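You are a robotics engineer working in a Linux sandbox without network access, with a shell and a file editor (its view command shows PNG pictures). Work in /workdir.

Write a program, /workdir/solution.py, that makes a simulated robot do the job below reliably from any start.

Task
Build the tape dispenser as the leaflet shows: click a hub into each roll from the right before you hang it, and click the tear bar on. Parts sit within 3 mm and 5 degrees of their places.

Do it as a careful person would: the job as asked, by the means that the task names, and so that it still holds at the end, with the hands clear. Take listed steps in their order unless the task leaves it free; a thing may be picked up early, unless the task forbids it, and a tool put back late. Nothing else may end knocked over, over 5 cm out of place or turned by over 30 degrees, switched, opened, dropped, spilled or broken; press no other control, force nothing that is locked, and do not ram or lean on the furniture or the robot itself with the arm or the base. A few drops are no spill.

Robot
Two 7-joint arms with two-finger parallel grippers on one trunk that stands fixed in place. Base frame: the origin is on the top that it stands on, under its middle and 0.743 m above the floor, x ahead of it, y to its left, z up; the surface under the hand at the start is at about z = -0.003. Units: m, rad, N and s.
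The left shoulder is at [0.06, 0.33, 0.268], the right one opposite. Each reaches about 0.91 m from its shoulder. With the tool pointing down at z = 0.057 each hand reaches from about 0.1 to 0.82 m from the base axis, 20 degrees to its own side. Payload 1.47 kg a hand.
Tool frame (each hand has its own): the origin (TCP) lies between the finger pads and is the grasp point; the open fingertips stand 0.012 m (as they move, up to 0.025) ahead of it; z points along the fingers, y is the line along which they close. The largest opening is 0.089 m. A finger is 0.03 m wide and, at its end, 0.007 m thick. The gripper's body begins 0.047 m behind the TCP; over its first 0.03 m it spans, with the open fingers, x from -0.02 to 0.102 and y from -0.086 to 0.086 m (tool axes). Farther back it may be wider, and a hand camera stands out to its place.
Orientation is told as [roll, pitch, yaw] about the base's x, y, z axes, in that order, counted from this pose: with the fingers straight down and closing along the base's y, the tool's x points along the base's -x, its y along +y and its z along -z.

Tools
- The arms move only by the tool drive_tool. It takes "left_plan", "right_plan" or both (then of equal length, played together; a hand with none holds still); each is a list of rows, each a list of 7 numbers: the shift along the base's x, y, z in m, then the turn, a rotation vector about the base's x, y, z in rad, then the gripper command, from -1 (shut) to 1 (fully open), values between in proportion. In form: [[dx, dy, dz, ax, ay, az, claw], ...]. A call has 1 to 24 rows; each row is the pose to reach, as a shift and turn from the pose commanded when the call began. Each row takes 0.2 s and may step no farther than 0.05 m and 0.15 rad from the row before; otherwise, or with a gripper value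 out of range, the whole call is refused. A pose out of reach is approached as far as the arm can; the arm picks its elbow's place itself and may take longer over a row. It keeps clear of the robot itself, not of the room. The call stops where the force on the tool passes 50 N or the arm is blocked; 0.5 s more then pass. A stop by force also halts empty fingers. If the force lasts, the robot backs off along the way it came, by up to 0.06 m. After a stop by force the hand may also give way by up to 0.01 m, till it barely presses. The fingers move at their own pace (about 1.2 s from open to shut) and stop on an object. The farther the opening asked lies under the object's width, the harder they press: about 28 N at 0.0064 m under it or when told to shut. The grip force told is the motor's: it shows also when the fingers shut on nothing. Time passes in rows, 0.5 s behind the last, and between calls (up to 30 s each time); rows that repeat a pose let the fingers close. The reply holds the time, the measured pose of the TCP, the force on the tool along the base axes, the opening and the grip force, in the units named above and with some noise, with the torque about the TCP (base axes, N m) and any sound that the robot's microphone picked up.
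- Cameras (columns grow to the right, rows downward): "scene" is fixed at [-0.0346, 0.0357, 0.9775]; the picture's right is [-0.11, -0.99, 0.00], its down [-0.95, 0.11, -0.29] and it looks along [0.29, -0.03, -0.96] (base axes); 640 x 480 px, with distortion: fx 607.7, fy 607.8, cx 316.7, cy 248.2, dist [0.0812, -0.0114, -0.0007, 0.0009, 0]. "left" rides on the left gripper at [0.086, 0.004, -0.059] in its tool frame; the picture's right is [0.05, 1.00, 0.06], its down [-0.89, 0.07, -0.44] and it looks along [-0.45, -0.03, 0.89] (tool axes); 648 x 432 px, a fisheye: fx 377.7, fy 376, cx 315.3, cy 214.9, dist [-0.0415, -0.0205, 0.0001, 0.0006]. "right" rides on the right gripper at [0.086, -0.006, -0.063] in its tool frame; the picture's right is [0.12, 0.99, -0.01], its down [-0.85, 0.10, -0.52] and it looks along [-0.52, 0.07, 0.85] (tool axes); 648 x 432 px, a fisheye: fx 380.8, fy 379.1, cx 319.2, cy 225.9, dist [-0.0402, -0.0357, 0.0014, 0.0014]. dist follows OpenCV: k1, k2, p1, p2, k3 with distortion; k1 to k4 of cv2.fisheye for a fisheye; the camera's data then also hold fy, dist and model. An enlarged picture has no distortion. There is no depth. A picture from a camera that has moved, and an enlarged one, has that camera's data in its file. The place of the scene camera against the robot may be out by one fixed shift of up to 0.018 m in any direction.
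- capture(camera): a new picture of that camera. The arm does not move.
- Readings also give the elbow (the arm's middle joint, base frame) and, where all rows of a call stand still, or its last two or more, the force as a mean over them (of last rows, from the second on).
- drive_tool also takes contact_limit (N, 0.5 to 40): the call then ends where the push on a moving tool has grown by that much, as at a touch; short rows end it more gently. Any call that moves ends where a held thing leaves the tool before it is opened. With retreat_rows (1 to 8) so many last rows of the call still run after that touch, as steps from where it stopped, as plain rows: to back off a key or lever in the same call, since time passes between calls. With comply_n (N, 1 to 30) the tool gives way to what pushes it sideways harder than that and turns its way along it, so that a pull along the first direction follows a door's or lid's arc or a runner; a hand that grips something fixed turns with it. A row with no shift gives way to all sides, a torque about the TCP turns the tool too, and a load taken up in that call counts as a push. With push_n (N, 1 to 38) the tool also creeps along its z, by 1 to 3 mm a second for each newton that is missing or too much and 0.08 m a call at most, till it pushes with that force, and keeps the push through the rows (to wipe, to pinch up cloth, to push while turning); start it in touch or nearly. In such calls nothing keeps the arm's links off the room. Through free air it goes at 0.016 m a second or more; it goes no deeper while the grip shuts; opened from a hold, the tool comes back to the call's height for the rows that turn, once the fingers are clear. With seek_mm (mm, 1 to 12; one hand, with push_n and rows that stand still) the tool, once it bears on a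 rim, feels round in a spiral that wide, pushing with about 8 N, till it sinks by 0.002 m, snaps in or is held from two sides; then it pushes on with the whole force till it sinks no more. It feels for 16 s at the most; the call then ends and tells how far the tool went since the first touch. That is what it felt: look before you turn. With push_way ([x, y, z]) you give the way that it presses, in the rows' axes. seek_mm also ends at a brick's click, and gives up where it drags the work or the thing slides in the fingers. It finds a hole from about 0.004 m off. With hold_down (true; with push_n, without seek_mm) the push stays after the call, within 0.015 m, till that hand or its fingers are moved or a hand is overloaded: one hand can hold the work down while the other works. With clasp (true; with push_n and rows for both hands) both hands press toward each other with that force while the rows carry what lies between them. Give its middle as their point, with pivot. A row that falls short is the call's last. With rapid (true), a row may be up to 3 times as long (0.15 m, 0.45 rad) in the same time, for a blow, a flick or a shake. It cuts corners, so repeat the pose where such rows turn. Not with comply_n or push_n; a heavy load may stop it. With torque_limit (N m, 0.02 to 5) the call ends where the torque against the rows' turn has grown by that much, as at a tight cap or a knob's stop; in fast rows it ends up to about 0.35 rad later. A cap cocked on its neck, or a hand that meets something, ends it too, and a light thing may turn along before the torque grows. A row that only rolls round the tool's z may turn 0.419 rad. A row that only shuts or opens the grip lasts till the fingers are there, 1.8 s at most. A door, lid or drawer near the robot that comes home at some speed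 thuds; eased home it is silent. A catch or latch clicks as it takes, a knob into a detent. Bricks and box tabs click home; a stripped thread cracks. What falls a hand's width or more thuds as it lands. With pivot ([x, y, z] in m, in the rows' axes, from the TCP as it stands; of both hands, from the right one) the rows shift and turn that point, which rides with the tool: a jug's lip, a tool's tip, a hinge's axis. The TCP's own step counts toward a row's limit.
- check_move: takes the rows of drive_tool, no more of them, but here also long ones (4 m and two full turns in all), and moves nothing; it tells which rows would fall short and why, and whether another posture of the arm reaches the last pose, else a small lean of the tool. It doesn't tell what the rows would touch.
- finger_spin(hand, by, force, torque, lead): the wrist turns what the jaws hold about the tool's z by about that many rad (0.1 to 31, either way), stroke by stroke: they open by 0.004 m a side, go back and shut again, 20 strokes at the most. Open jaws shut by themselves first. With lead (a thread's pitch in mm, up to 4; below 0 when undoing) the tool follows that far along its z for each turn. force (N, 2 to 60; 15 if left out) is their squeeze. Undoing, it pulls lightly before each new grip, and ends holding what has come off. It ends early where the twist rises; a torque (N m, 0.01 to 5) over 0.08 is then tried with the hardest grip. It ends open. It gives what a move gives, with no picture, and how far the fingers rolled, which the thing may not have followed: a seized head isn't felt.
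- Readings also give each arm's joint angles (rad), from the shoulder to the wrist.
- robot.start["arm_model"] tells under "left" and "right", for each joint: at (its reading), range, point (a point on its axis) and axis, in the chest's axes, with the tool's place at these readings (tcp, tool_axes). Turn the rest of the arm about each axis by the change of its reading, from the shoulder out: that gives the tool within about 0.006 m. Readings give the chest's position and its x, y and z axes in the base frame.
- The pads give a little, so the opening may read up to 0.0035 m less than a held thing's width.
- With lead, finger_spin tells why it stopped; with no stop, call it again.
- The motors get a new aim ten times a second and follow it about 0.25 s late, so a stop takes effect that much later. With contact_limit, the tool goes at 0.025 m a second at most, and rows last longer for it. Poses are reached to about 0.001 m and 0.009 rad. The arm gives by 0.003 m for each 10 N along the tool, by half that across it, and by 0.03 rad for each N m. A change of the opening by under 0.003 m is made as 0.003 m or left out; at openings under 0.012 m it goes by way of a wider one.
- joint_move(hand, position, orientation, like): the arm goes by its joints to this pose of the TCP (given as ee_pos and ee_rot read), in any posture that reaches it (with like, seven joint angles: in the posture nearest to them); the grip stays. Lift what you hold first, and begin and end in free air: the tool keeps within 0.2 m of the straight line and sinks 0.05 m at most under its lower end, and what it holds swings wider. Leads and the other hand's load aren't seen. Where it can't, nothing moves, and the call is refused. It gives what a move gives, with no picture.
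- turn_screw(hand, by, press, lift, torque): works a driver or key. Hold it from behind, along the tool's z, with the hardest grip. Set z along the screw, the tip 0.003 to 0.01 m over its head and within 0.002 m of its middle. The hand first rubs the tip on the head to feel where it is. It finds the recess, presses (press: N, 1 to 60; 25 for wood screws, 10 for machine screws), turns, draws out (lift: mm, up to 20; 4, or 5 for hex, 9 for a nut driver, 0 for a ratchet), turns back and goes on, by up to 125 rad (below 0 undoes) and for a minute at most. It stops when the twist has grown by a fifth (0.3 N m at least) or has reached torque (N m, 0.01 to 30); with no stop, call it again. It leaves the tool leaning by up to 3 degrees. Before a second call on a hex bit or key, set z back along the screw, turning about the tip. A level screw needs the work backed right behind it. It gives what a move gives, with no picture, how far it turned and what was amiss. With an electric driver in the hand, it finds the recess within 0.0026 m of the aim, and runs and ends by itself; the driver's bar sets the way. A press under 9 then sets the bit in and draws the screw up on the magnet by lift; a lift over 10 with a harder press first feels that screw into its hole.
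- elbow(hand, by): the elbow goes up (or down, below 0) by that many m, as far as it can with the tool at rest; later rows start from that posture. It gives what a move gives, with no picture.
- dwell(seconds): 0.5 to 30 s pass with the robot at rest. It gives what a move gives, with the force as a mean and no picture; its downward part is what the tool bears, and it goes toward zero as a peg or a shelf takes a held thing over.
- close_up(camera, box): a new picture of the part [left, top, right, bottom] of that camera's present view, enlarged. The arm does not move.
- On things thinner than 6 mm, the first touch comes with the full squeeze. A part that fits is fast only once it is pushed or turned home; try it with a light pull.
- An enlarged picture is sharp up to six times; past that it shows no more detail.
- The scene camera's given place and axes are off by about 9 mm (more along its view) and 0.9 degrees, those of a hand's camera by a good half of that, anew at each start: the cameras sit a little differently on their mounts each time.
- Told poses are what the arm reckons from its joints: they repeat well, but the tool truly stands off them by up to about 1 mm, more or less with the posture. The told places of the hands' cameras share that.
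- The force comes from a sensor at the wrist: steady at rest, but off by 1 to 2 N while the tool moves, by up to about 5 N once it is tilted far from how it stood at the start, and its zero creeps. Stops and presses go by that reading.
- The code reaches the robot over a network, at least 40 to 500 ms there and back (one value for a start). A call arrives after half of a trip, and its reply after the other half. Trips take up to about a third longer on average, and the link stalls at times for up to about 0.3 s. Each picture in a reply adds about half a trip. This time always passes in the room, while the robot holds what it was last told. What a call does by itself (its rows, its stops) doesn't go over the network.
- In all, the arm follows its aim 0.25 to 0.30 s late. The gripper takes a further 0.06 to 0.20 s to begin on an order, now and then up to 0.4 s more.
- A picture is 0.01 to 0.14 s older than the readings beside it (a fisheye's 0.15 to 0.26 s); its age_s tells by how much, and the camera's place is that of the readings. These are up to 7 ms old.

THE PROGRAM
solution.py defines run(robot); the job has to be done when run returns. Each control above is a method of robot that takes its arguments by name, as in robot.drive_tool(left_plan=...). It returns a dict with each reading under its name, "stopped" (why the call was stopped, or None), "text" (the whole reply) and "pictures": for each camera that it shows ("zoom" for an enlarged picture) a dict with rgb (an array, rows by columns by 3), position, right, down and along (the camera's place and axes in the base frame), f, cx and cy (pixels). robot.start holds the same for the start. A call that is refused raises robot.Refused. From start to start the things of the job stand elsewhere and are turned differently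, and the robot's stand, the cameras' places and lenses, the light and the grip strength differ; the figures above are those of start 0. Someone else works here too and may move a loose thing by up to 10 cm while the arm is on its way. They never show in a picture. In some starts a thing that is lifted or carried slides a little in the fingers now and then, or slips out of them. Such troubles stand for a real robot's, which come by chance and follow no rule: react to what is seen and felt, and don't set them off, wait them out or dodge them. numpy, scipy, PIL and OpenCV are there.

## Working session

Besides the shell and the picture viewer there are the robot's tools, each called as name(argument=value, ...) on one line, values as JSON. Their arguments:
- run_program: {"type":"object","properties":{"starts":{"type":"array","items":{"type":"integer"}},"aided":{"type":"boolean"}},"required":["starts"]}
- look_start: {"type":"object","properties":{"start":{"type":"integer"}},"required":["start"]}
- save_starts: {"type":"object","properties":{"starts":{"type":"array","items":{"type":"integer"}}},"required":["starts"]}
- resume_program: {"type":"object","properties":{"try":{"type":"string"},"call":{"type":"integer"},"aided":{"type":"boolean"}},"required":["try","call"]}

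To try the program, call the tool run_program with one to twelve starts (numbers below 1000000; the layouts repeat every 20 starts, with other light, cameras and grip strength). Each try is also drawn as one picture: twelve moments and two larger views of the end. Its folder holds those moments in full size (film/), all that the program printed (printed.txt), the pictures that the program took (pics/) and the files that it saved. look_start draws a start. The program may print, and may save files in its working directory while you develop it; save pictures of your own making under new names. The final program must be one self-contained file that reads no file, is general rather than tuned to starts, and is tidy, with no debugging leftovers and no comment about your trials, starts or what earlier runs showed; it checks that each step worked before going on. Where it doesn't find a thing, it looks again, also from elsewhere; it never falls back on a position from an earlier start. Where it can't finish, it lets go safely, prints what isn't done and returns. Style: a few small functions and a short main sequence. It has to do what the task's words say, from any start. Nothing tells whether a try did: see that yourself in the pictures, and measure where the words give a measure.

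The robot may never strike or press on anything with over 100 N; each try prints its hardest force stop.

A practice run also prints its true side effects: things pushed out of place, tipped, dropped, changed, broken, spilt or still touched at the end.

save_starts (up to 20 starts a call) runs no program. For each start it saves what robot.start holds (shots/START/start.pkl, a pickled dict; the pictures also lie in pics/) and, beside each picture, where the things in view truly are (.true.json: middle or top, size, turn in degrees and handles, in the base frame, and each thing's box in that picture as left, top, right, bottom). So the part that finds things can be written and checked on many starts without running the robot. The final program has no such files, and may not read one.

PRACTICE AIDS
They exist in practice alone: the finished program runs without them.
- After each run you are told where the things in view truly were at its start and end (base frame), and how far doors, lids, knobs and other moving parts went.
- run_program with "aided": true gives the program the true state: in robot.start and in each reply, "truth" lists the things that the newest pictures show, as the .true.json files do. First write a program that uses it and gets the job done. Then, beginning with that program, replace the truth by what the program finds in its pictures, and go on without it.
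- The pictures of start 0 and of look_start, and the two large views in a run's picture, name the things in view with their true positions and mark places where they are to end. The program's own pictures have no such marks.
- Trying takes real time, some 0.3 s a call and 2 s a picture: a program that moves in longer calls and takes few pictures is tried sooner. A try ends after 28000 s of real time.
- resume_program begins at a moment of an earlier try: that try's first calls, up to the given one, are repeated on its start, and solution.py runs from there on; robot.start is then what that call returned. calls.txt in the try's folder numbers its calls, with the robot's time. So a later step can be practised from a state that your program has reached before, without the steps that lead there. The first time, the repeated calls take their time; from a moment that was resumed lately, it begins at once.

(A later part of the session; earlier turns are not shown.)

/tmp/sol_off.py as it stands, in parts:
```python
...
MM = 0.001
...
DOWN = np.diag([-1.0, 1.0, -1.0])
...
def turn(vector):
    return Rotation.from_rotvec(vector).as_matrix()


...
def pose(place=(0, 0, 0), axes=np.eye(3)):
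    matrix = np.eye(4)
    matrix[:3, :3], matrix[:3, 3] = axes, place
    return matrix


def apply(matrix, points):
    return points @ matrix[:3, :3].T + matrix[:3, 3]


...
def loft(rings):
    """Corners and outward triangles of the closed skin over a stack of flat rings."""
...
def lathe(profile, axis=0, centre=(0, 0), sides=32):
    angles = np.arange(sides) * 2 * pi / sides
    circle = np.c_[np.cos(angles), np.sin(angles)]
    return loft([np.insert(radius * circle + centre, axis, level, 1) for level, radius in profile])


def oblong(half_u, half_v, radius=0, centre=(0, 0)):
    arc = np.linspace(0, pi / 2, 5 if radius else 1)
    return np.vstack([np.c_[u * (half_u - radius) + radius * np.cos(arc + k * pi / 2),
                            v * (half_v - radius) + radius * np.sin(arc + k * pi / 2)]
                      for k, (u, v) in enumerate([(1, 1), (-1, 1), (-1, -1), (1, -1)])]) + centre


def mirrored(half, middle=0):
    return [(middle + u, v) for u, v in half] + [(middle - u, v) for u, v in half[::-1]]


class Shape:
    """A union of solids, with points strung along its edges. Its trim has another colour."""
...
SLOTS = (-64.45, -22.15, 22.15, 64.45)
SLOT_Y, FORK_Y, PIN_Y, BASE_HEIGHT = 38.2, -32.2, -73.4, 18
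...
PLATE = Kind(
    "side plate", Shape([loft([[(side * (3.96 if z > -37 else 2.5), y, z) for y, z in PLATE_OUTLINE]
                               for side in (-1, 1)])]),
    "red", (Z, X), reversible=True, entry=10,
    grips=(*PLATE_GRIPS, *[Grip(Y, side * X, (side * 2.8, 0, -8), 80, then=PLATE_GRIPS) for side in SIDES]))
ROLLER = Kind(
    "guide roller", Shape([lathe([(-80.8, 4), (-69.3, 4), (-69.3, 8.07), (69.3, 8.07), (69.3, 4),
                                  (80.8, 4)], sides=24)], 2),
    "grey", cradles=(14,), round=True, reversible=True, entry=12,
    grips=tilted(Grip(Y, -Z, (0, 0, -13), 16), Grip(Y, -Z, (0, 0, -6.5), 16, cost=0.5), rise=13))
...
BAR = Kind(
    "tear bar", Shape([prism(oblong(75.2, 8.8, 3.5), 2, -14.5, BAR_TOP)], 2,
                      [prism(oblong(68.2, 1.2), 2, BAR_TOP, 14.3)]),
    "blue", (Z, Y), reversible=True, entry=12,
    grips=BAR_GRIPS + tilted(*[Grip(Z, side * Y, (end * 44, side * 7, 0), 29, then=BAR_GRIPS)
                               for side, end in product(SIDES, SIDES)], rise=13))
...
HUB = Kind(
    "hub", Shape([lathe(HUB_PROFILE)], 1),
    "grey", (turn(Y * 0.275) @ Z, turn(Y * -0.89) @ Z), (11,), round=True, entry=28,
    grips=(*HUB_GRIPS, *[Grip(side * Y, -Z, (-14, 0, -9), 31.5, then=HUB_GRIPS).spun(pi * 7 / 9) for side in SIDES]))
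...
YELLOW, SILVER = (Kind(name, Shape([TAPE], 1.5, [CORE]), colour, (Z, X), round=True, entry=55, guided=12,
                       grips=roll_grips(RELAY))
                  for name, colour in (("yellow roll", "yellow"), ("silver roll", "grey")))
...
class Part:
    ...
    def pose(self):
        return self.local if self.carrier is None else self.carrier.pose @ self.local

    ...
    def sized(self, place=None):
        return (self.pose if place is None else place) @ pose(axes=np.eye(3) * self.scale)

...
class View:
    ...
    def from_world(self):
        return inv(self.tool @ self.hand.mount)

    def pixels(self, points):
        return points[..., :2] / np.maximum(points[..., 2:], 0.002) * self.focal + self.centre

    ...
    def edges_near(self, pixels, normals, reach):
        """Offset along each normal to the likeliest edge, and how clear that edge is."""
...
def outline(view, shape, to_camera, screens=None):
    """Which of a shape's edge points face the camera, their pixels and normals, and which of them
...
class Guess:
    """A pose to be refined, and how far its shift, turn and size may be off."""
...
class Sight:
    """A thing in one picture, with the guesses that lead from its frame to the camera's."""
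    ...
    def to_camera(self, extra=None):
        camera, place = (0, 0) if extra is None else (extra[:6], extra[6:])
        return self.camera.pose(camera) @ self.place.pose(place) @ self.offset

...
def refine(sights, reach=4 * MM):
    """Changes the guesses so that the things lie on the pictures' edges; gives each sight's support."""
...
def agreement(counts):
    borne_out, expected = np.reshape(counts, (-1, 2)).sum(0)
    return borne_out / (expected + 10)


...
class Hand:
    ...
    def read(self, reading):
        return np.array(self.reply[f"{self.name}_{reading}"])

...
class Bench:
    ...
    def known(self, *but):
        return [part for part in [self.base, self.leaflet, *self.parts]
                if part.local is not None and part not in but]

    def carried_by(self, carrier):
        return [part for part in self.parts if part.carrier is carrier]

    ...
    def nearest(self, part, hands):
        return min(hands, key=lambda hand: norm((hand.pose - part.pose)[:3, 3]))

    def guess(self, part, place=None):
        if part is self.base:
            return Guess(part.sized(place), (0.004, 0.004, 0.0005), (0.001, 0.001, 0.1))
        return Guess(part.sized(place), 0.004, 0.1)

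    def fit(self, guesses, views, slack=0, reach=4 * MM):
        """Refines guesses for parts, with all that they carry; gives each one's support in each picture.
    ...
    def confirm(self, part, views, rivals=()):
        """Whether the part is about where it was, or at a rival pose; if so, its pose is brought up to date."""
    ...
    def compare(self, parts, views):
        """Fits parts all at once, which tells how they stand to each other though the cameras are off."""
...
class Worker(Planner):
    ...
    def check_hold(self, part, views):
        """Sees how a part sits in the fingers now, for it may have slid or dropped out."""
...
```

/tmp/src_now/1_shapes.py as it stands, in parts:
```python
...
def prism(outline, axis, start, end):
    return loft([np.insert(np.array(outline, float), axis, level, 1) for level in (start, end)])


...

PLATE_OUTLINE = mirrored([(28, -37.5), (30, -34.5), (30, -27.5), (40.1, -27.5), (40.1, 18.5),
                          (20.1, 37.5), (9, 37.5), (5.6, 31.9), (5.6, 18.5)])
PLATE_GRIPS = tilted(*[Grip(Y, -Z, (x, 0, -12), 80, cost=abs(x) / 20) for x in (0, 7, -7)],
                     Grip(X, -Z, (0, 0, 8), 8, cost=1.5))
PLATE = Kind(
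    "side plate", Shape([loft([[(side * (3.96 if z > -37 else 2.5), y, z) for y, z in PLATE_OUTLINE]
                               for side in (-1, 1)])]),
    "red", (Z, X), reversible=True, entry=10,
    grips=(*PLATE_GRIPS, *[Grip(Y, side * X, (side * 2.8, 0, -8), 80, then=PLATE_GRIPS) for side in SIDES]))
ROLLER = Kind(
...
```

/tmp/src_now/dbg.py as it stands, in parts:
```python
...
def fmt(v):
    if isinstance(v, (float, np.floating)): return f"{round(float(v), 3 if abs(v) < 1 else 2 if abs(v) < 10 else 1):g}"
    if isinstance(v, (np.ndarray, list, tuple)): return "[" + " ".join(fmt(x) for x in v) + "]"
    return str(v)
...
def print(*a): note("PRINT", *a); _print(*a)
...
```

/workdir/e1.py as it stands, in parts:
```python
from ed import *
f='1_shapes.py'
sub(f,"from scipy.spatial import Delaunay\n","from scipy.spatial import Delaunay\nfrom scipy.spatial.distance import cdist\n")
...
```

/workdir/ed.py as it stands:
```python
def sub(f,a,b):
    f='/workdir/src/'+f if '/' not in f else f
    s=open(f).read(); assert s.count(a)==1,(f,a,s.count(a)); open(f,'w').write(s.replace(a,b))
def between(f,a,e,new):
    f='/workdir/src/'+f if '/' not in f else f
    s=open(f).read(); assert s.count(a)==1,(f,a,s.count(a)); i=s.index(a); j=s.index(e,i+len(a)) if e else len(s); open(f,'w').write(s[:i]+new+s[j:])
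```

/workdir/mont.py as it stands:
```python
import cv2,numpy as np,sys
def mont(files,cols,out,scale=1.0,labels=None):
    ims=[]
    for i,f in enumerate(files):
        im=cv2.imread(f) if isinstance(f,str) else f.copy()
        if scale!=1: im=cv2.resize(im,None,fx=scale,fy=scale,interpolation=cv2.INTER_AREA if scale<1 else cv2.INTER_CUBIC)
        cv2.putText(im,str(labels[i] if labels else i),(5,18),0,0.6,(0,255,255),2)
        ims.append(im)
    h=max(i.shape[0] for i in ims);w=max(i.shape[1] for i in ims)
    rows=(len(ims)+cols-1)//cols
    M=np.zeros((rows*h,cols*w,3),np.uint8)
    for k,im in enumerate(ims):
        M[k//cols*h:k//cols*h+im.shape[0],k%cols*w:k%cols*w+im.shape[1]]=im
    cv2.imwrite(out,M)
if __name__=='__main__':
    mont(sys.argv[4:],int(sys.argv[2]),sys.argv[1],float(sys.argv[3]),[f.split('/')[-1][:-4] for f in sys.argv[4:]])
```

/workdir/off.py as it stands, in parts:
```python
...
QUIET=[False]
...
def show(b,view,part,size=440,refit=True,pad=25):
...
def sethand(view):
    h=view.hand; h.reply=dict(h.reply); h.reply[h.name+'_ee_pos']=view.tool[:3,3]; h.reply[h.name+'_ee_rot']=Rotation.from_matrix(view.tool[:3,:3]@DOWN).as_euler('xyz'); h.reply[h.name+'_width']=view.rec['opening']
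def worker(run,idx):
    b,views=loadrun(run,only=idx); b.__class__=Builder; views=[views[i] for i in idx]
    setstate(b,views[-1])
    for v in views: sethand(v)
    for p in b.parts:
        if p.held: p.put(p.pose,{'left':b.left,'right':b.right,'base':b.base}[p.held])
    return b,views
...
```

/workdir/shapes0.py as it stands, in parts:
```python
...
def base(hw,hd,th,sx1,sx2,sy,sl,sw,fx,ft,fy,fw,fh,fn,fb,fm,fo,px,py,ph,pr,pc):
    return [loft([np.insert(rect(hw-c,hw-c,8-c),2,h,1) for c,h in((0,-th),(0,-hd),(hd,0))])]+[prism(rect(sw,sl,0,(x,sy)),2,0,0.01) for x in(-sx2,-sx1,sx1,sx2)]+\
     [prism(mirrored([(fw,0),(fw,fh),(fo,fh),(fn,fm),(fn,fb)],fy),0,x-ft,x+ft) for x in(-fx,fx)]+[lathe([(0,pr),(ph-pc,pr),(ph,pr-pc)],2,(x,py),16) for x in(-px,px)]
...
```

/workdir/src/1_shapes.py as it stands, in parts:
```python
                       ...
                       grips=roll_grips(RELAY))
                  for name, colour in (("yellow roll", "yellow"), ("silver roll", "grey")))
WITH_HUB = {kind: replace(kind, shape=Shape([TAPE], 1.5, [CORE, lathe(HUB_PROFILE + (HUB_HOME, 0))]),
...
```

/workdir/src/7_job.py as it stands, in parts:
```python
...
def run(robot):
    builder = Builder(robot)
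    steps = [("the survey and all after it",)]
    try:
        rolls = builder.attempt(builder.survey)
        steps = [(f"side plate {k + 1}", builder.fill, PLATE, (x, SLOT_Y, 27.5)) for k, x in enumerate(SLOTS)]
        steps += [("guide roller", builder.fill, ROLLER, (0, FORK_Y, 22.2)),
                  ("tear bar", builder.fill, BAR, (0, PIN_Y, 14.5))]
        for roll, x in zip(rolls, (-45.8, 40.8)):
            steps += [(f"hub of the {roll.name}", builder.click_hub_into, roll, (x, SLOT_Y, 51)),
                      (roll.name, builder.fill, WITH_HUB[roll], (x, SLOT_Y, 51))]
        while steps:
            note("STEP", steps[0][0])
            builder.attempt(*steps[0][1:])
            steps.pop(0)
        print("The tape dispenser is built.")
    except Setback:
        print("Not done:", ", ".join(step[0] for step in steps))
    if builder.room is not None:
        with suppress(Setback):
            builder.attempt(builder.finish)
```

View /workdir/v/a.png

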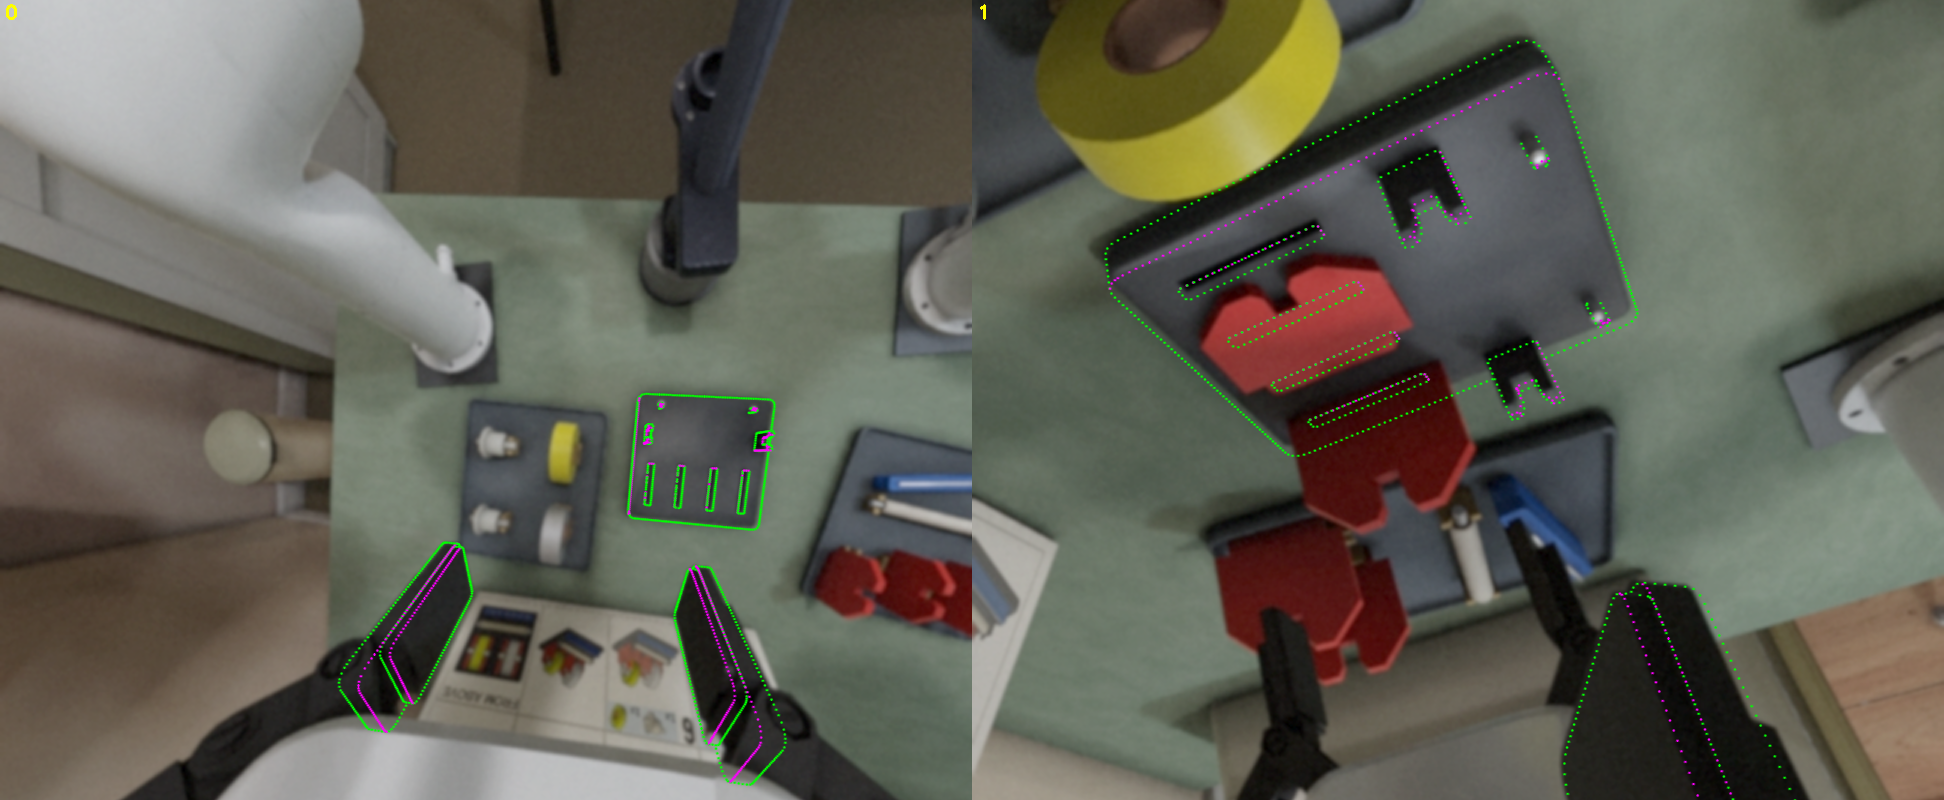

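```bash
cd /workdir && cat > bench.py <<'E'
from off import *
import re
from multiprocessing import Pool
QUIET[0]=True
def cases(run):
    L=open(f'runs/{run}/log.txt').read().splitlines(); out=[]; pairs=[]; vs=[]; last=None; fin=None
    for l in L:
        m=re.match(r'  #\d+ ([lr]) \S+ \[(.*?)\] \[(.*?)\]',l)
        if m: last=(m[1],np.array(m[2].split(),float)/1000,np.array(m[3].split(),float))
        if l.startswith('  view'): vs.append(int(l.split()[1]))
        if l.startswith('off '): pairs.append(vs[-2:])
        if l.startswith(('SHORT','SOUGHT')): fin=last
        if l.startswith('INSPECT'):
            if float(l.split()[3])>0.45 and pairs: out.append((run,' '.join(l.split()[1:3]),pairs,fin))
        if l.startswith(('STEP','PRINT')): pairs=[]
    return out
def load(case):
    run,name,pairs,fin=case
    idx=[i for p in pairs for i in p]
    b,views=worker(run,idx[2:]+idx[:2]); views=views[-2:]+views[:-2]
    part=[p for p in b.parts if p.carrier in b.hands][0]
    return b,part,[views[k:k+2] for k in range(0,len(views),2)]
def error(b,part,fin):
    T=pose(fin[1],Rotation.from_euler('xyz',fin[2]).as_matrix()@DOWN)
    P=inv(b.base.pose)@T@part.local
    if part.kind is PLATE:
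        p=apply(P,-33*b.unit*Z)/b.unit; return p-(min(SLOTS,key=lambda x:abs(x-p[0])),SLOT_Y,-5.5)
    return P[:3,3]/b.unit-{BAR:(0,PIN_Y,14.5),ROLLER:(0,FORK_Y,22.2)}[part.kind]
def evaluate(methods,name='side plate',pat='runs/03[12]*',verbose=False):
    C=[c for r in sorted(glob.glob(pat)) for c in cases(r[5:]) if c[1]==name]
    global M; M=methods
    with Pool(2) as p: E=np.array(p.map(one,C))
    for k,m in enumerate(methods): print(m.__name__,len(C),'mean',E[:,k].mean(0).round(2),'sd',E[:,k].std(0).round(2),'max',abs(E[:,k]).max(0).round(1),'x>1.3:',(abs(E[:,k,0])>1.3).sum())
    return C,E
def one(c):
    R=[]
    for m in M:
        b,part,pairs=load(c)
        for views in pairs:
            for v in views: sethand(v)
            try: m(b,part,views)
            except Setback: pass
        R.append(error(b,part,c[3]))
    return R
def current(b,part,views): b.check_hold(part,views); b.confirm(b.base,views); b.compare([b.base,part],views)
def own(b,part,views): current(b,part,views[1:])
def ownhold(b,part,views): b.check_hold(part,views[1:]); b.confirm(b.base,views); b.compare([b.base,part],views)
def blind(b,part,views): b.confirm(b.base,views[1:])
if __name__=='__main__': evaluate([current,own,ownhold,blind])
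E
time python3 bench.py
```

```text
current 45 mean [-0.1   0.08 -0.18] sd [1.22 0.57 0.78] max [3.1 1.5 3.1] x>1.3: 16
own 45 mean [-0.4  -1.04  0.51] sd [2.4  4.11 3.09] max [14.3 24.2 19.6] x>1.3: 16
ownhold 45 mean [-0.22 -0.82  0.4 ] sd [2.55 4.04 3.08] max [15.4 24.8 19.8] x>1.3: 15
blind 45 mean [-0.04 -0.86  0.94] sd [0.8  4.27 2.38] max [ 2.1 28.9  9.9] x>1.3: 5
real	2m12.732s
user	4m17.363s
sys	0m4.484s
```

```bash
cd /workdir && cat > t13.py <<'E'
from bench import *
def blind2(b,part,views): b.confirm(b.base,views)
C,E=evaluate([current,own,blind,blind2])
for c,e in zip(C,E):
    if abs(e).max()>2: print(c[0][4:],c[2][-1],*e.round(1))
E
python3 t13.py
```

```text
current 45 mean [-0.1   0.08 -0.18] sd [1.22 0.57 0.78] max [3.1 1.5 3.1] x>1.3: 16
own 45 mean [-0.4  -1.04  0.51] sd [2.4  4.11 3.09] max [14.3 24.2 19.6] x>1.3: 16
blind 45 mean [-0.04 -0.86  0.94] sd [0.8  4.27 2.38] max [ 2.1 28.9  9.9] x>1.3: 5
blind2 45 mean [-0.   -0.85  0.95] sd [0.83 4.27 2.37] max [ 2.1 28.9  9.9] x>1.3: 4
start34 [56, 57] [-3.1  1.3  1.3] [-1.5  0.   0. ] [-1.9 -0.4 -0.5] [-1.9 -0.4 -0.4]
start38 [22, 23] [ 1.  -0.8  3.1] [ 0.9 -0.5  3.2] [-0.2 -1.   4.1] [-0.2 -0.9  4. ]
start38 [58, 59] [ 1.1 -1.1  0.2] [-0.6 -0.4 -1.4] [ 1.4 -0.7  9.9] [ 1.4 -0.6  9.9]
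start41 [32, 33] [-1.9 -0.6 -0.5] [-14.3  -0.3   1.4] [-2.  -0.4  4.6] [-2.1 -0.3  4.6]
start41 [40, 41] [-1.4  1.5  0.1] [ -0.1 -12.3   3.8] [ 0.2 -1.6  1.1] [ 0.2 -1.5  1.1]
start41 [48, 49] [-1.2  1.3  0.3] [-0.9 -8.3  3.8] [ 0.2 -1.3  0.6] [ 0.1 -1.3  0.7]
start28 [24, 25] [-1.9  0.  -0.1] [-2.  -0.1  0.2] [-0.9 -0.7  5.6] [-0.9 -0.7  5.6]
start28 [48, 49] [ 0.1 -0.2  0.2] [-2.  -0.6  0.6] [-0.4 -0.5  2.7] [-0.3 -0.5  2.7]
start33 [22, 23] [-2.   0.   0.3] [-2.1 -0.2  0.4] [-0.4  0.3  0.7] [-0.4  0.3  0.7]
start33 [30, 31] [ 0.3  0.6 -0.8] [-0.2  0.6 -0.8] [-0.   0.5  5.1] [-0.   0.5  5.2]
start33 [53, 54] [-0.1  0.3 -0.8] [ -0.  -24.2  19.6] [ -0.3 -28.9   8.9] [ -0.3 -28.9   8.9]
start44 [22, 23] [ 0.4 -0.2 -0. ] [-2.2 -0.4 -0. ] [ 0.  -0.2  0. ] [ 1.  -0.3 -0.1]
start44 [30, 31] [-0.6  0.6 -0.3] [-2.2  0.2 -0.4] [-0.2  0.8 -0. ] [-0.1  0.9  0.1]
start44 [48, 49] [-0.3  0.7  1.6] [-0.3 -0.2  1.8] [ 2.1 -0.1  1.3] [ 2.1 -0.   1.4]
```

```bash
cd /workdir && cat > t14.py <<'E'
from bench import *
def crop(b,view,part,pt,r=0.022,size=460,refit=True):
    g=b.guess(part)
    if refit: b.fit({part:g},[view])
    tc=view.from_world@g.pose(); c=view.pixels(apply(tc,np.array(pt)*MM)); R=r*view.focal/norm(apply(tc,np.array(pt)*MM)); k=size/2/R; lo=c-R
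    im=cv2.warpAffine(np.uint8(255*(view.image[...,::-1]/255)**0.5),np.array([[k,0,-lo[0]*k],[0,k,-lo[1]*k]]),(size,size),flags=cv2.INTER_CUBIC)
    ch,px,nr,rim=outline(view,part.kind.shape,tc,np.zeros((0,3,3)))
    for p in px: cv2.circle(im,tuple(np.int32((p-lo)*k*16)),20,(0,255,0),-1,cv2.LINE_AA,4)
    return im
ims=[]
for run,i,pt in [('032_start36',26,(0,30,-28)),('032_start36',26,(0,-30,-28)),('032_start36',29,(0,30,-22)),('032_start36',32,(0,-30,-28)),('032_start44',23,(0,30,-22)),('032_start44',23,(0,-30,-22))]:
    b,views=worker(run,[i]); v=views[0]
    held=[p for p in b.parts if p.carrier in b.hands]
    ims.append(crop(b,v,held[0] if held else nearest(b,v,'plate'),pt))
mont(ims,3,'v/a.png',1)
E
rm v/a.png; python3 t14.py
```

```text
(no output)
```

View /workdir/v/a.png

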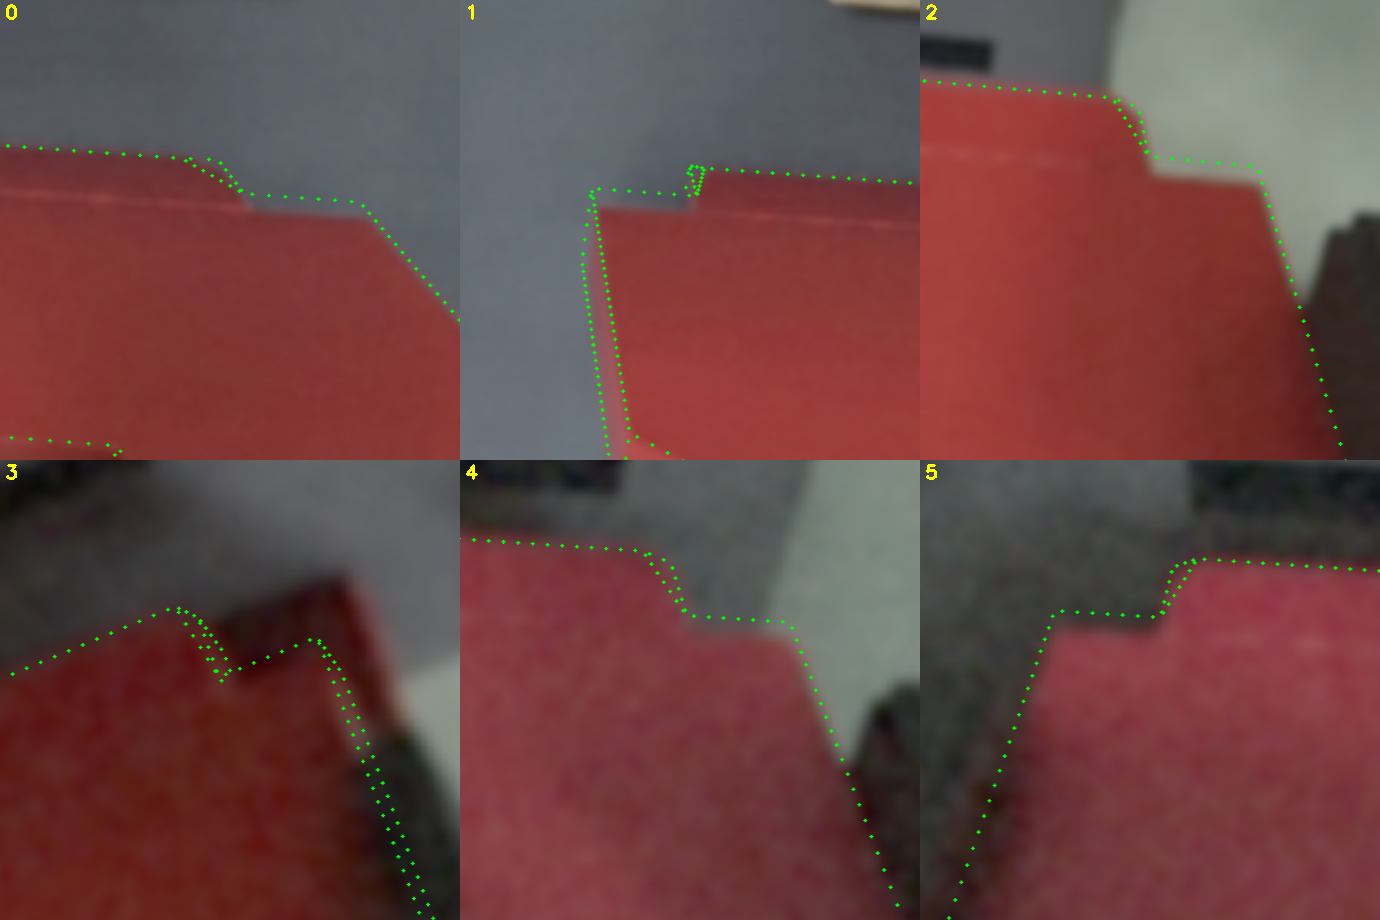

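```bash
cd /workdir && cat > shapefit.py <<'E'
from bench import *
def viewsof(name,pat='runs/03[12]*',per=6):
    out=[]
    for r in sorted(glob.glob(pat)):
        L=open(r+'/log.txt').read().splitlines(); last=None; own=[]; started=False
        for l in L:
            started|=l.startswith('STEP')
            if l.startswith('  view'): last=int(l.split()[1])
            if started and l.startswith(('confirm '+name,'hold '+name)) and (last,l[0]) not in own: own.append((last,l[0]))
        out+=[(r[5:],*x) for x in own[::max(1,len(own)//per)|1]]
    return out
def sights(name,**k):
    R=[]
    for run,i,t in viewsof(name,**k):
        b,(v,)=worker(run,[i]); held=[p for p in b.parts if p.carrier in b.hands and p.name==name]
        part=held[0] if t=='h' else nearest(b,v,name); g=b.guess(part); sc=agreement(b.fit({part:g},[v])[part])
        others=[apply(x.sized(),x.kind.shape.triangles) for x in b.known(part)]
        if sc>0.5: R.append((v,g.pose(),apply(v.from_world,np.vstack(v.grippers+others)),part.kind,t))
    return R
def quality(kind,R,update=False):
    tot=n=0; A=[]
    for j,(v,P,scr,k,t) in enumerate(R):
        g=Guess(P,0.004,0.1); s=Sight(v,kind,Guess(v.from_world,0,0),g,pose(),scr); A.append(agreement(refine([s],2.5*MM)))
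        tc=s.to_camera(); ch,px,nr,rim=outline(v,kind.shape,tc,scr); z=v.focal/norm(tc[:3,3])*MM
        off,cl=v.edges_near(px,nr,max(3,2*z)); tot+=((cl>.15)*np.exp(-(off/z/0.5)**2)).mean(); n+=1
        if update: R[j]=(v,g.pose(),scr,k,t)
    return tot/n,np.mean(A)
def q(p): return quality(MAKE(p),RR)[0]
def tune(make,p,R,steps=(1,0.4)):
    global MAKE,RR; MAKE,RR=make,R
    for step in steps:
        best,a=quality(make(p),R,True); best=q(p); print(round(best,3),round(a,3),p,flush=True)
        with Pool(2) as pool:
            for k in p:
                for _ in range(3):
                    T=[dict(p,**{k:round(p[k]+s*step,2)}) for s in (1,-1)]; Q=pool.map(q,T)
                    if max(Q)<best+0.0007: break
                    best,p=max(Q),T[np.argmax(Q)]
    print(quality(make(p),R,True),p); return p
def plate(p):
    o=mirrored([(p['cy'],-37.5),(p['tw'],p['cz']),(p['tw'],p['sh']),(p['w'],p['sh']),(p['w'],p['kz']),(p['top'],37.5),(p['m'],37.5),(p['n'],p['nz']),(p['n'],p['nb'])])
    return replace(PLATE,shape=Shape([loft([[(s*(p['t'] if z>-37 else p['ct']),y,z) for y,z in o] for s in (-1,1)])]))
if __name__=='__main__':
    R=sights('side plate'); print(len(R),quality(PLATE,R))
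    tune(plate,dict(sh=-25.5,ct=2.5,cy=28,tw=30,cz=-34.5,w=40.1,kz=18.5,top=20.1,m=9,n=5.6,nz=31.9,nb=18.5,t=3.96),R,(0.8,0.3))
E
time python3 shapefit.py
```

```text
69 (np.float64(0.7149060275283079), np.float64(0.7553777976166032))
0.739 0.784 {'sh': -25.5, 'ct': 2.5, 'cy': 28, 'tw': 30, 'cz': -34.5, 'w': 40.1, 'kz': 18.5, 'top': 20.1, 'm': 9, 'n': 5.6, 'nz': 31.9, 'nb': 18.5, 't': 3.96}
0.761 0.793 {'sh': -25.5, 'ct': 4.1, 'cy': 28, 'tw': 30, 'cz': -34.5, 'w': 40.1, 'kz': 18.5, 'top': 20.1, 'm': 9, 'n': 5.6, 'nz': 31.9, 'nb': 18.5, 't': 3.96}
(np.float64(0.7801440834503047), np.float64(0.8024087306601844)) {'sh': -26.4, 'ct': 4.1, 'cy': 28, 'tw': 30, 'cz': -34.5, 'w': 40.1, 'kz': 18.5, 'top': 20.4, 'm': 9, 'n': 5.6, 'nz': 31.9, 'nb': 18.2, 't': 3.96}
real	1m32.852s
user	2m42.163s
sys	0m0.953s
```

```bash
cd /workdir && cat > t15.py <<'E'
from shapefit import *
def plate(p):
    o=mirrored([(p['w'],p['sh']),(p['w'],p['kz']),(p['top'],p['H']),(p['m'],p['H']),(p['n'],p['nz']),(p['n'],p['nb'])])
    t=mirrored([(p['cy'],-37.5),(p['tw'],p['cz']),(p['tw'],p['sh']+.01)])
    return replace(PLATE,shape=Shape([prism(o,0,-p['t'],p['t']),loft([[(s*(p['tt'] if z>-37 else p['ct']),y,z) for y,z in t] for s in (-1,1)])]))
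R=sights('side plate',per=10)
tune(plate,dict(sh=-26.4,ct=4,tt=4,cy=28,tw=30,cz=-34.5,w=40.1,kz=18.5,top=20.4,m=9,n=5.6,nz=31.9,nb=18.2,t=3.96,H=37.5),R,(0.5,0.2))
E
time python3 t15.py; cat > e2.py <<'E'
from ed import *
sub('1_shapes.py','(30, -27.5), (40.1, -27.5), (40.1, 18.5),\n                          (20.1, 37.5), (9, 37.5), (5.6, 31.9), (5.6, 18.5)])','(30, -26.4), (40.1, -26.4), (40.1, 18.5),\n                          (20.4, 37.5), (9, 37.5), (5.6, 31.9), (5.6, 18.2)])')
between('1_shapes.py','    "side plate", Shape([loft(','    grips=(*PLATE_GRIPS','''    "side plate", Shape([prism(PLATE_OUTLINE, 0, -4, 4)]), "red", (Z, X), reversible=True, entry=11,
''')
E
python3 e2.py; rm v/a.png; python3 t14.py
```

```text
0.727 0.795 {'sh': -26.4, 'ct': 4, 'tt': 4, 'cy': 28, 'tw': 30, 'cz': -34.5, 'w': 40.1, 'kz': 18.5, 'top': 20.4, 'm': 9, 'n': 5.6, 'nz': 31.9, 'nb': 18.2, 't': 3.96, 'H': 37.5}
0.752 0.792 {'sh': -27.4, 'ct': 4, 'tt': 3.5, 'cy': 28, 'tw': 30.5, 'cz': -34.5, 'w': 40.1, 'kz': 18.5, 'top': 20.4, 'm': 9, 'n': 5.6, 'nz': 31.9, 'nb': 18.2, 't': 3.96, 'H': 37.5}
(np.float64(0.7552462515888662), np.float64(0.7923502997247518)) {'sh': -27.4, 'ct': 4, 'tt': 3.5, 'cy': 28, 'tw': 30.3, 'cz': -34.5, 'w': 40.1, 'kz': 18.5, 'top': 20.2, 'm': 9, 'n': 5.6, 'nz': 31.9, 'nb': 18.2, 't': 3.96, 'H': 37.5}
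real	4m49.402s
user	8m37.929s
sys	0m2.191s
```

View /workdir/v/a.png

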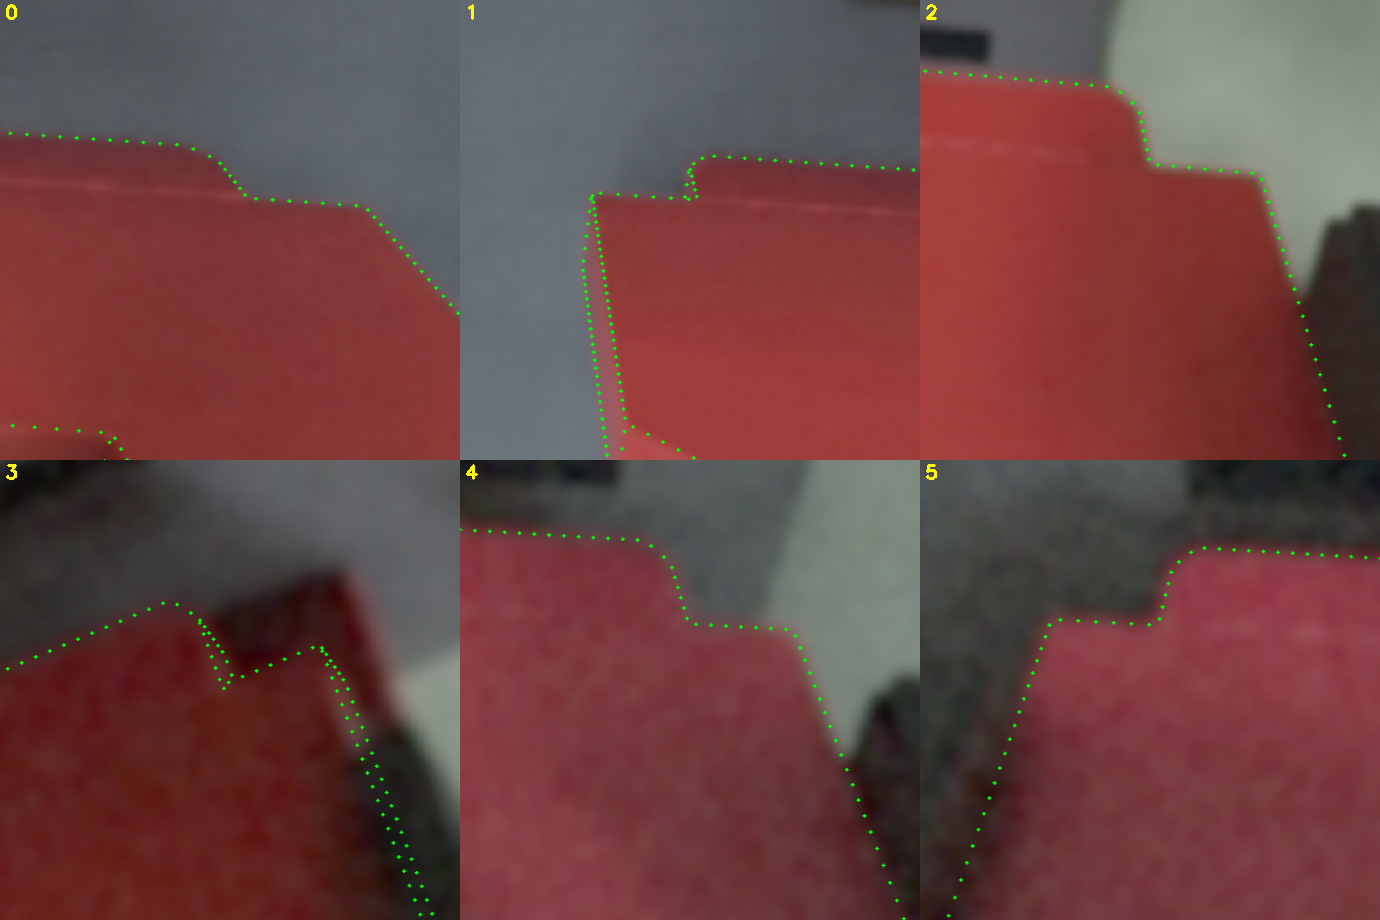

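```bash
cd /workdir && cat > t13.py <<'E'
from bench import *
import bench
def register(b,view,part):
    best=(0,None)
    for way in (0*X,X,Y,-X,-Y):
        cam=Guess(pose(axes=turn(0.006*way))@view.from_world,0.0003,0.005); fixed=Guess(part.sized(),0,0); ss=[]
        for m in [part,*b.carried_by(part)]:
            others=[apply(t.sized(),t.kind.shape.triangles) for t in b.known(m)]
            ss.append(Sight(view,m.kind,cam,fixed,inv(part.sized())@m.sized(),apply(cam.first,np.vstack(view.grippers+others))))
        s=agreement(refine(ss))
        if s>best[0]: best=(s,cam.pose())
    view.tool=inv(best[1])@inv(view.hand.mount)
def reg(b,part,views):
    b.confirm(b.base,views); register(b,views[0],b.base); b.check_hold(part,views); b.compare([b.base,part],views)
def stiff(b,part,views):
    b.confirm(b.base,views); register(b,views[0],b.base)
    G=S.Guess
    class G2(G):
        def __init__(s,first,shift,angle,size=()):
            if np.isscalar(shift) and shift<=MM: shift,angle=shift*.05,angle*.05
            G.__init__(s,first,shift,angle,size)
    S.Guess=G2
    try: b.check_hold(part,views); b.compare([b.base,part],views)
    finally: S.Guess=G
if __name__=='__main__':
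  C,E=evaluate([current,own,reg,stiff])
  for c,e in zip(C,E):
    if abs(e[[0,2,3]]).max()>1.7: print(c[0][4:],c[2][-1],*e.round(1))
E
python3 t13.py
```

```text
current 45 mean [-0.21 -0.04 -0.16] sd [0.46 0.43 0.73] max [1.5 0.7 3.1] x>1.3: 1
own 45 mean [-0.23 -0.31 -0.12] sd [0.53 1.92 0.96] max [ 1.1 12.6  3.3] x>1.3: 0
reg 45 mean [-0.21 -0.02 -0.22] sd [0.46 0.43 0.72] max [1.5 0.7 3.1] x>1.3: 1
stiff 45 mean [-0.19 -0.04 -0.22] sd [0.48 0.45 0.75] max [1.5 1.  3.1] x>1.3: 1
start38 [22, 23] [-0.5 -0.6  3.1] [-0.5 -0.5  3.1] [-0.5 -0.6  3.1] [-0.5 -0.6  3.1]
```

```bash
cd /workdir && cat > t16.py <<'E'
from bench import *
S.note=lambda *a: a[0] in('hold',) and print(' '.join(fmt(v) for v in a)[:150])
for run,pairs in (('032_start36',[[28,29],[30,31],[32,33]]),('031_start38',[[28,29],[30,31],[32,33]])):
    b,part,P=load((run,'',pairs,None))
    for views in P:
        for v in views: sethand(v)
        current(b,part,views)
    print(part.local[:3,3]*1000, b.base.pose[:3,3])
E
python3 t16.py; cat > t15.py <<'E'
from shapefit import *
def bar(p): return replace(BAR,shape=Shape([prism(oblong(p['L'],p['w'],p['r']),2,p['b'],p['top'])],2,[prism(oblong(p['l'],p['t']),2,p['top'],14.3)]))
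def roller(p): return replace(ROLLER,shape=Shape([lathe([(-p['L'],p['a']),(-p['l'],p['a']),(-p['l'],p['r']),(p['l'],p['r']),(p['l'],p['a']),(p['L'],p['a'])],sides=24)],2))
def hub(p): return replace(HUB,shape=Shape([lathe([(-p['L'],p['a']),(p['x0'],p['a']),(p['x0'],p['r0']),(p['x1'],p['r']),(p['x2'],p['r']),(p['x2'],p['R']),(p['x3'],p['R']),(p['x3'],p['a']),(p['L'],p['a'])])],1))
def roll(p): return replace(YELLOW,shape=Shape([lathe([(-p['w'],p['i']),(-p['w'],p['R']),(p['w'],p['R']),(p['w'],p['i']),(-p['w'],p['i'])],sides=40)],1.5,[lathe([(-p['cw'],p['ci']),(-p['cw'],p['co']),(p['cw'],p['co']),(p['cw'],p['ci']),(-p['cw'],p['ci'])],sides=40)]))
tune(bar,dict(L=75.2,w=8.8,r=3.5,b=-14.5,top=9.2,l=68.2,t=1.2),sights('tear bar'),(0.7,0.25))
tune(roller,dict(L=80.8,a=4,l=69.3,r=8.07),sights('guide roller'),(0.7,0.25))
tune(hub,dict(L=28.3,a=5.05,x0=-14.1,r0=13,x1=-10,r=15.75,x2=10,R=21.4,x3=15.2),sights('hub'),(0.7,0.25))
tune(roll,dict(w=12.5,i=18.4,R=40,cw=12.5,ci=16.4,co=18.1),[r for r in sights('yellow roll') if r[3] is YELLOW],(0.25,))
E
time python3 t15.py
```

```text
hold side plate 0.546 0.813 [-1.139 0.311 0.776] [-0.001 -0.011 -0.009] [-0.992 -0.020 5.864]
hold side plate 0.504 0.672 [-0.630 -0.461 4.012] [0.011 -0.029 -0.009] [-1.677 -0.185 9.928]
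hold side plate 0.682 0.743 [1.904 0.162 -0.746] [-0.007 0.010 0.005] [-0.778 -0.011 9.726]
[-1.847 -0.031 11.108] [0.266 0.018 0.014]
hold side plate 0.583 0.551 [-0.969 -0.230 0.513] [-0.000 0.018 0.002] [-1.334 0.096 1.167]
hold side plate 0.689 0.619 [-0.391 -0.234 0.152] [0.001 -0.003 0.004] [-1.371 0.133 1.165]
hold side plate 0.614 0.626 [-0.021 -0.186 -0.169] [0.001 -0.003 -0.003] [-1.220 0.089 1.106]
[-1.155  0.06   1.24 ] [ 0.304 -0.054  0.012]
0.749 0.833 {'L': 75.2, 'w': 8.8, 'r': 3.5, 'b': -14.5, 'top': 9.2, 'l': 68.2, 't': 1.2}
0.746 0.831 {'L': 75.2, 'w': 8.8, 'r': 3.5, 'b': -14.5, 'top': 9.2, 'l': 68.2, 't': 1.2}
(np.float64(0.7836357230528418), np.float64(0.823675917549339)) {'L': 74.95, 'w': 8.8, 'r': 3.5, 'b': -14.5, 'top': 9.2, 'l': 68.2, 't': 1.45}
0.791 0.809 {'L': 80.8, 'a': 4, 'l': 69.3, 'r': 8.07}
0.794 0.778 {'L': 81.5, 'a': 4, 'l': 69.3, 'r': 8.07}
(np.float64(0.7941926160028553), np.float64(0.7824768836345732)) {'L': 81.5, 'a': 4, 'l': 69.3, 'r': 8.07}
0.782 0.785 {'L': 28.3, 'a': 5.05, 'x0': -14.1, 'r0': 13, 'x1': -10, 'r': 15.75, 'x2': 10, 'R': 21.4, 'x3': 15.2}
0.782 0.785 {'L': 28.3, 'a': 5.05, 'x0': -14.1, 'r0': 13, 'x1': -10, 'r': 15.75, 'x2': 10, 'R': 21.4, 'x3': 15.2}
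(np.float64(0.782441021705846), np.float64(0.7855650199072574)) {'L': 28.3, 'a': 5.05, 'x0': -14.1, 'r0': 13, 'x1': -10, 'r': 15.75, 'x2': 10, 'R': 21.4, 'x3': 15.2}
0.738 0.837 {'w': 12.5, 'i': 18.4, 'R': 40, 'cw': 12.5, 'ci': 16.4, 'co': 18.1}
(np.float64(0.7798727951878122), np.float64(0.8306915332360324)) {'w': 12.5, 'i': 18.4, 'R': 39.5, 'cw': 12.5, 'ci': 16.65, 'co': 18.35}
real	2m58.277s
user	4m52.479s
sys	0m2.718s
```

```bash
cd /workdir && cat > t16.py <<'E'
from bench import *
b,part,P=load(('032_start36','',[[28,29],[30,31],[32,33]],None))
for v in P[0]: sethand(v)
current(b,part,P[0]); L=part.local.copy(); ims=[]
for k in (1,0):
  for views in P:
    for v in views: sethand(v)
    part.local=L.copy(); ims.append(show(b,views[k],part,440,refit=False,pad=45))
    if k: g=b.guess(part); print(agreement(b.fit({part:g},views[1:])[part]),(inv(views[1].tool)@g.pose())[:3,3]*1000)
mont(ims,3,'v/a.png',1)
E
rm v/a.png; python3 t16.py;  sed -n '196,210p' runs/032_start36/log.txt | sed -E 's/ q \[[^]]*\]//' | cut -c1-130 | grep "#"
```

```text
0.8243272138030552 [-0.803 -0.043  5.743]
0.7216622620450095 [-1.18  -0.004  5.93 ]
0.6781333000517451 [-1.032 -0.016  5.816]
  #88 l 187.7 [304.8 35.8 171.9] [0.009 -0.002 -1.69] F [0.0, 0.0, -0.6] w 77.1 
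  #89 l 192.7 [304.5 35.5 70.7] [0.007 -0.002 -1.69] F [-0.3, 0.1, -0.4] w 77.1 {'contact_limit': 8}
  #92 l 195.3 [304.9 36.6 76.2] [0.016 0.068 -1.7] F [-0.1, 0.0, -0.3] w 77.1 
  #93 l 196.4 [304.8 36.8 76] [0.015 0.066 -1.7] F [-0.1, 0.0, -0.5] w 77.1 {'contact_limit': 8}
```

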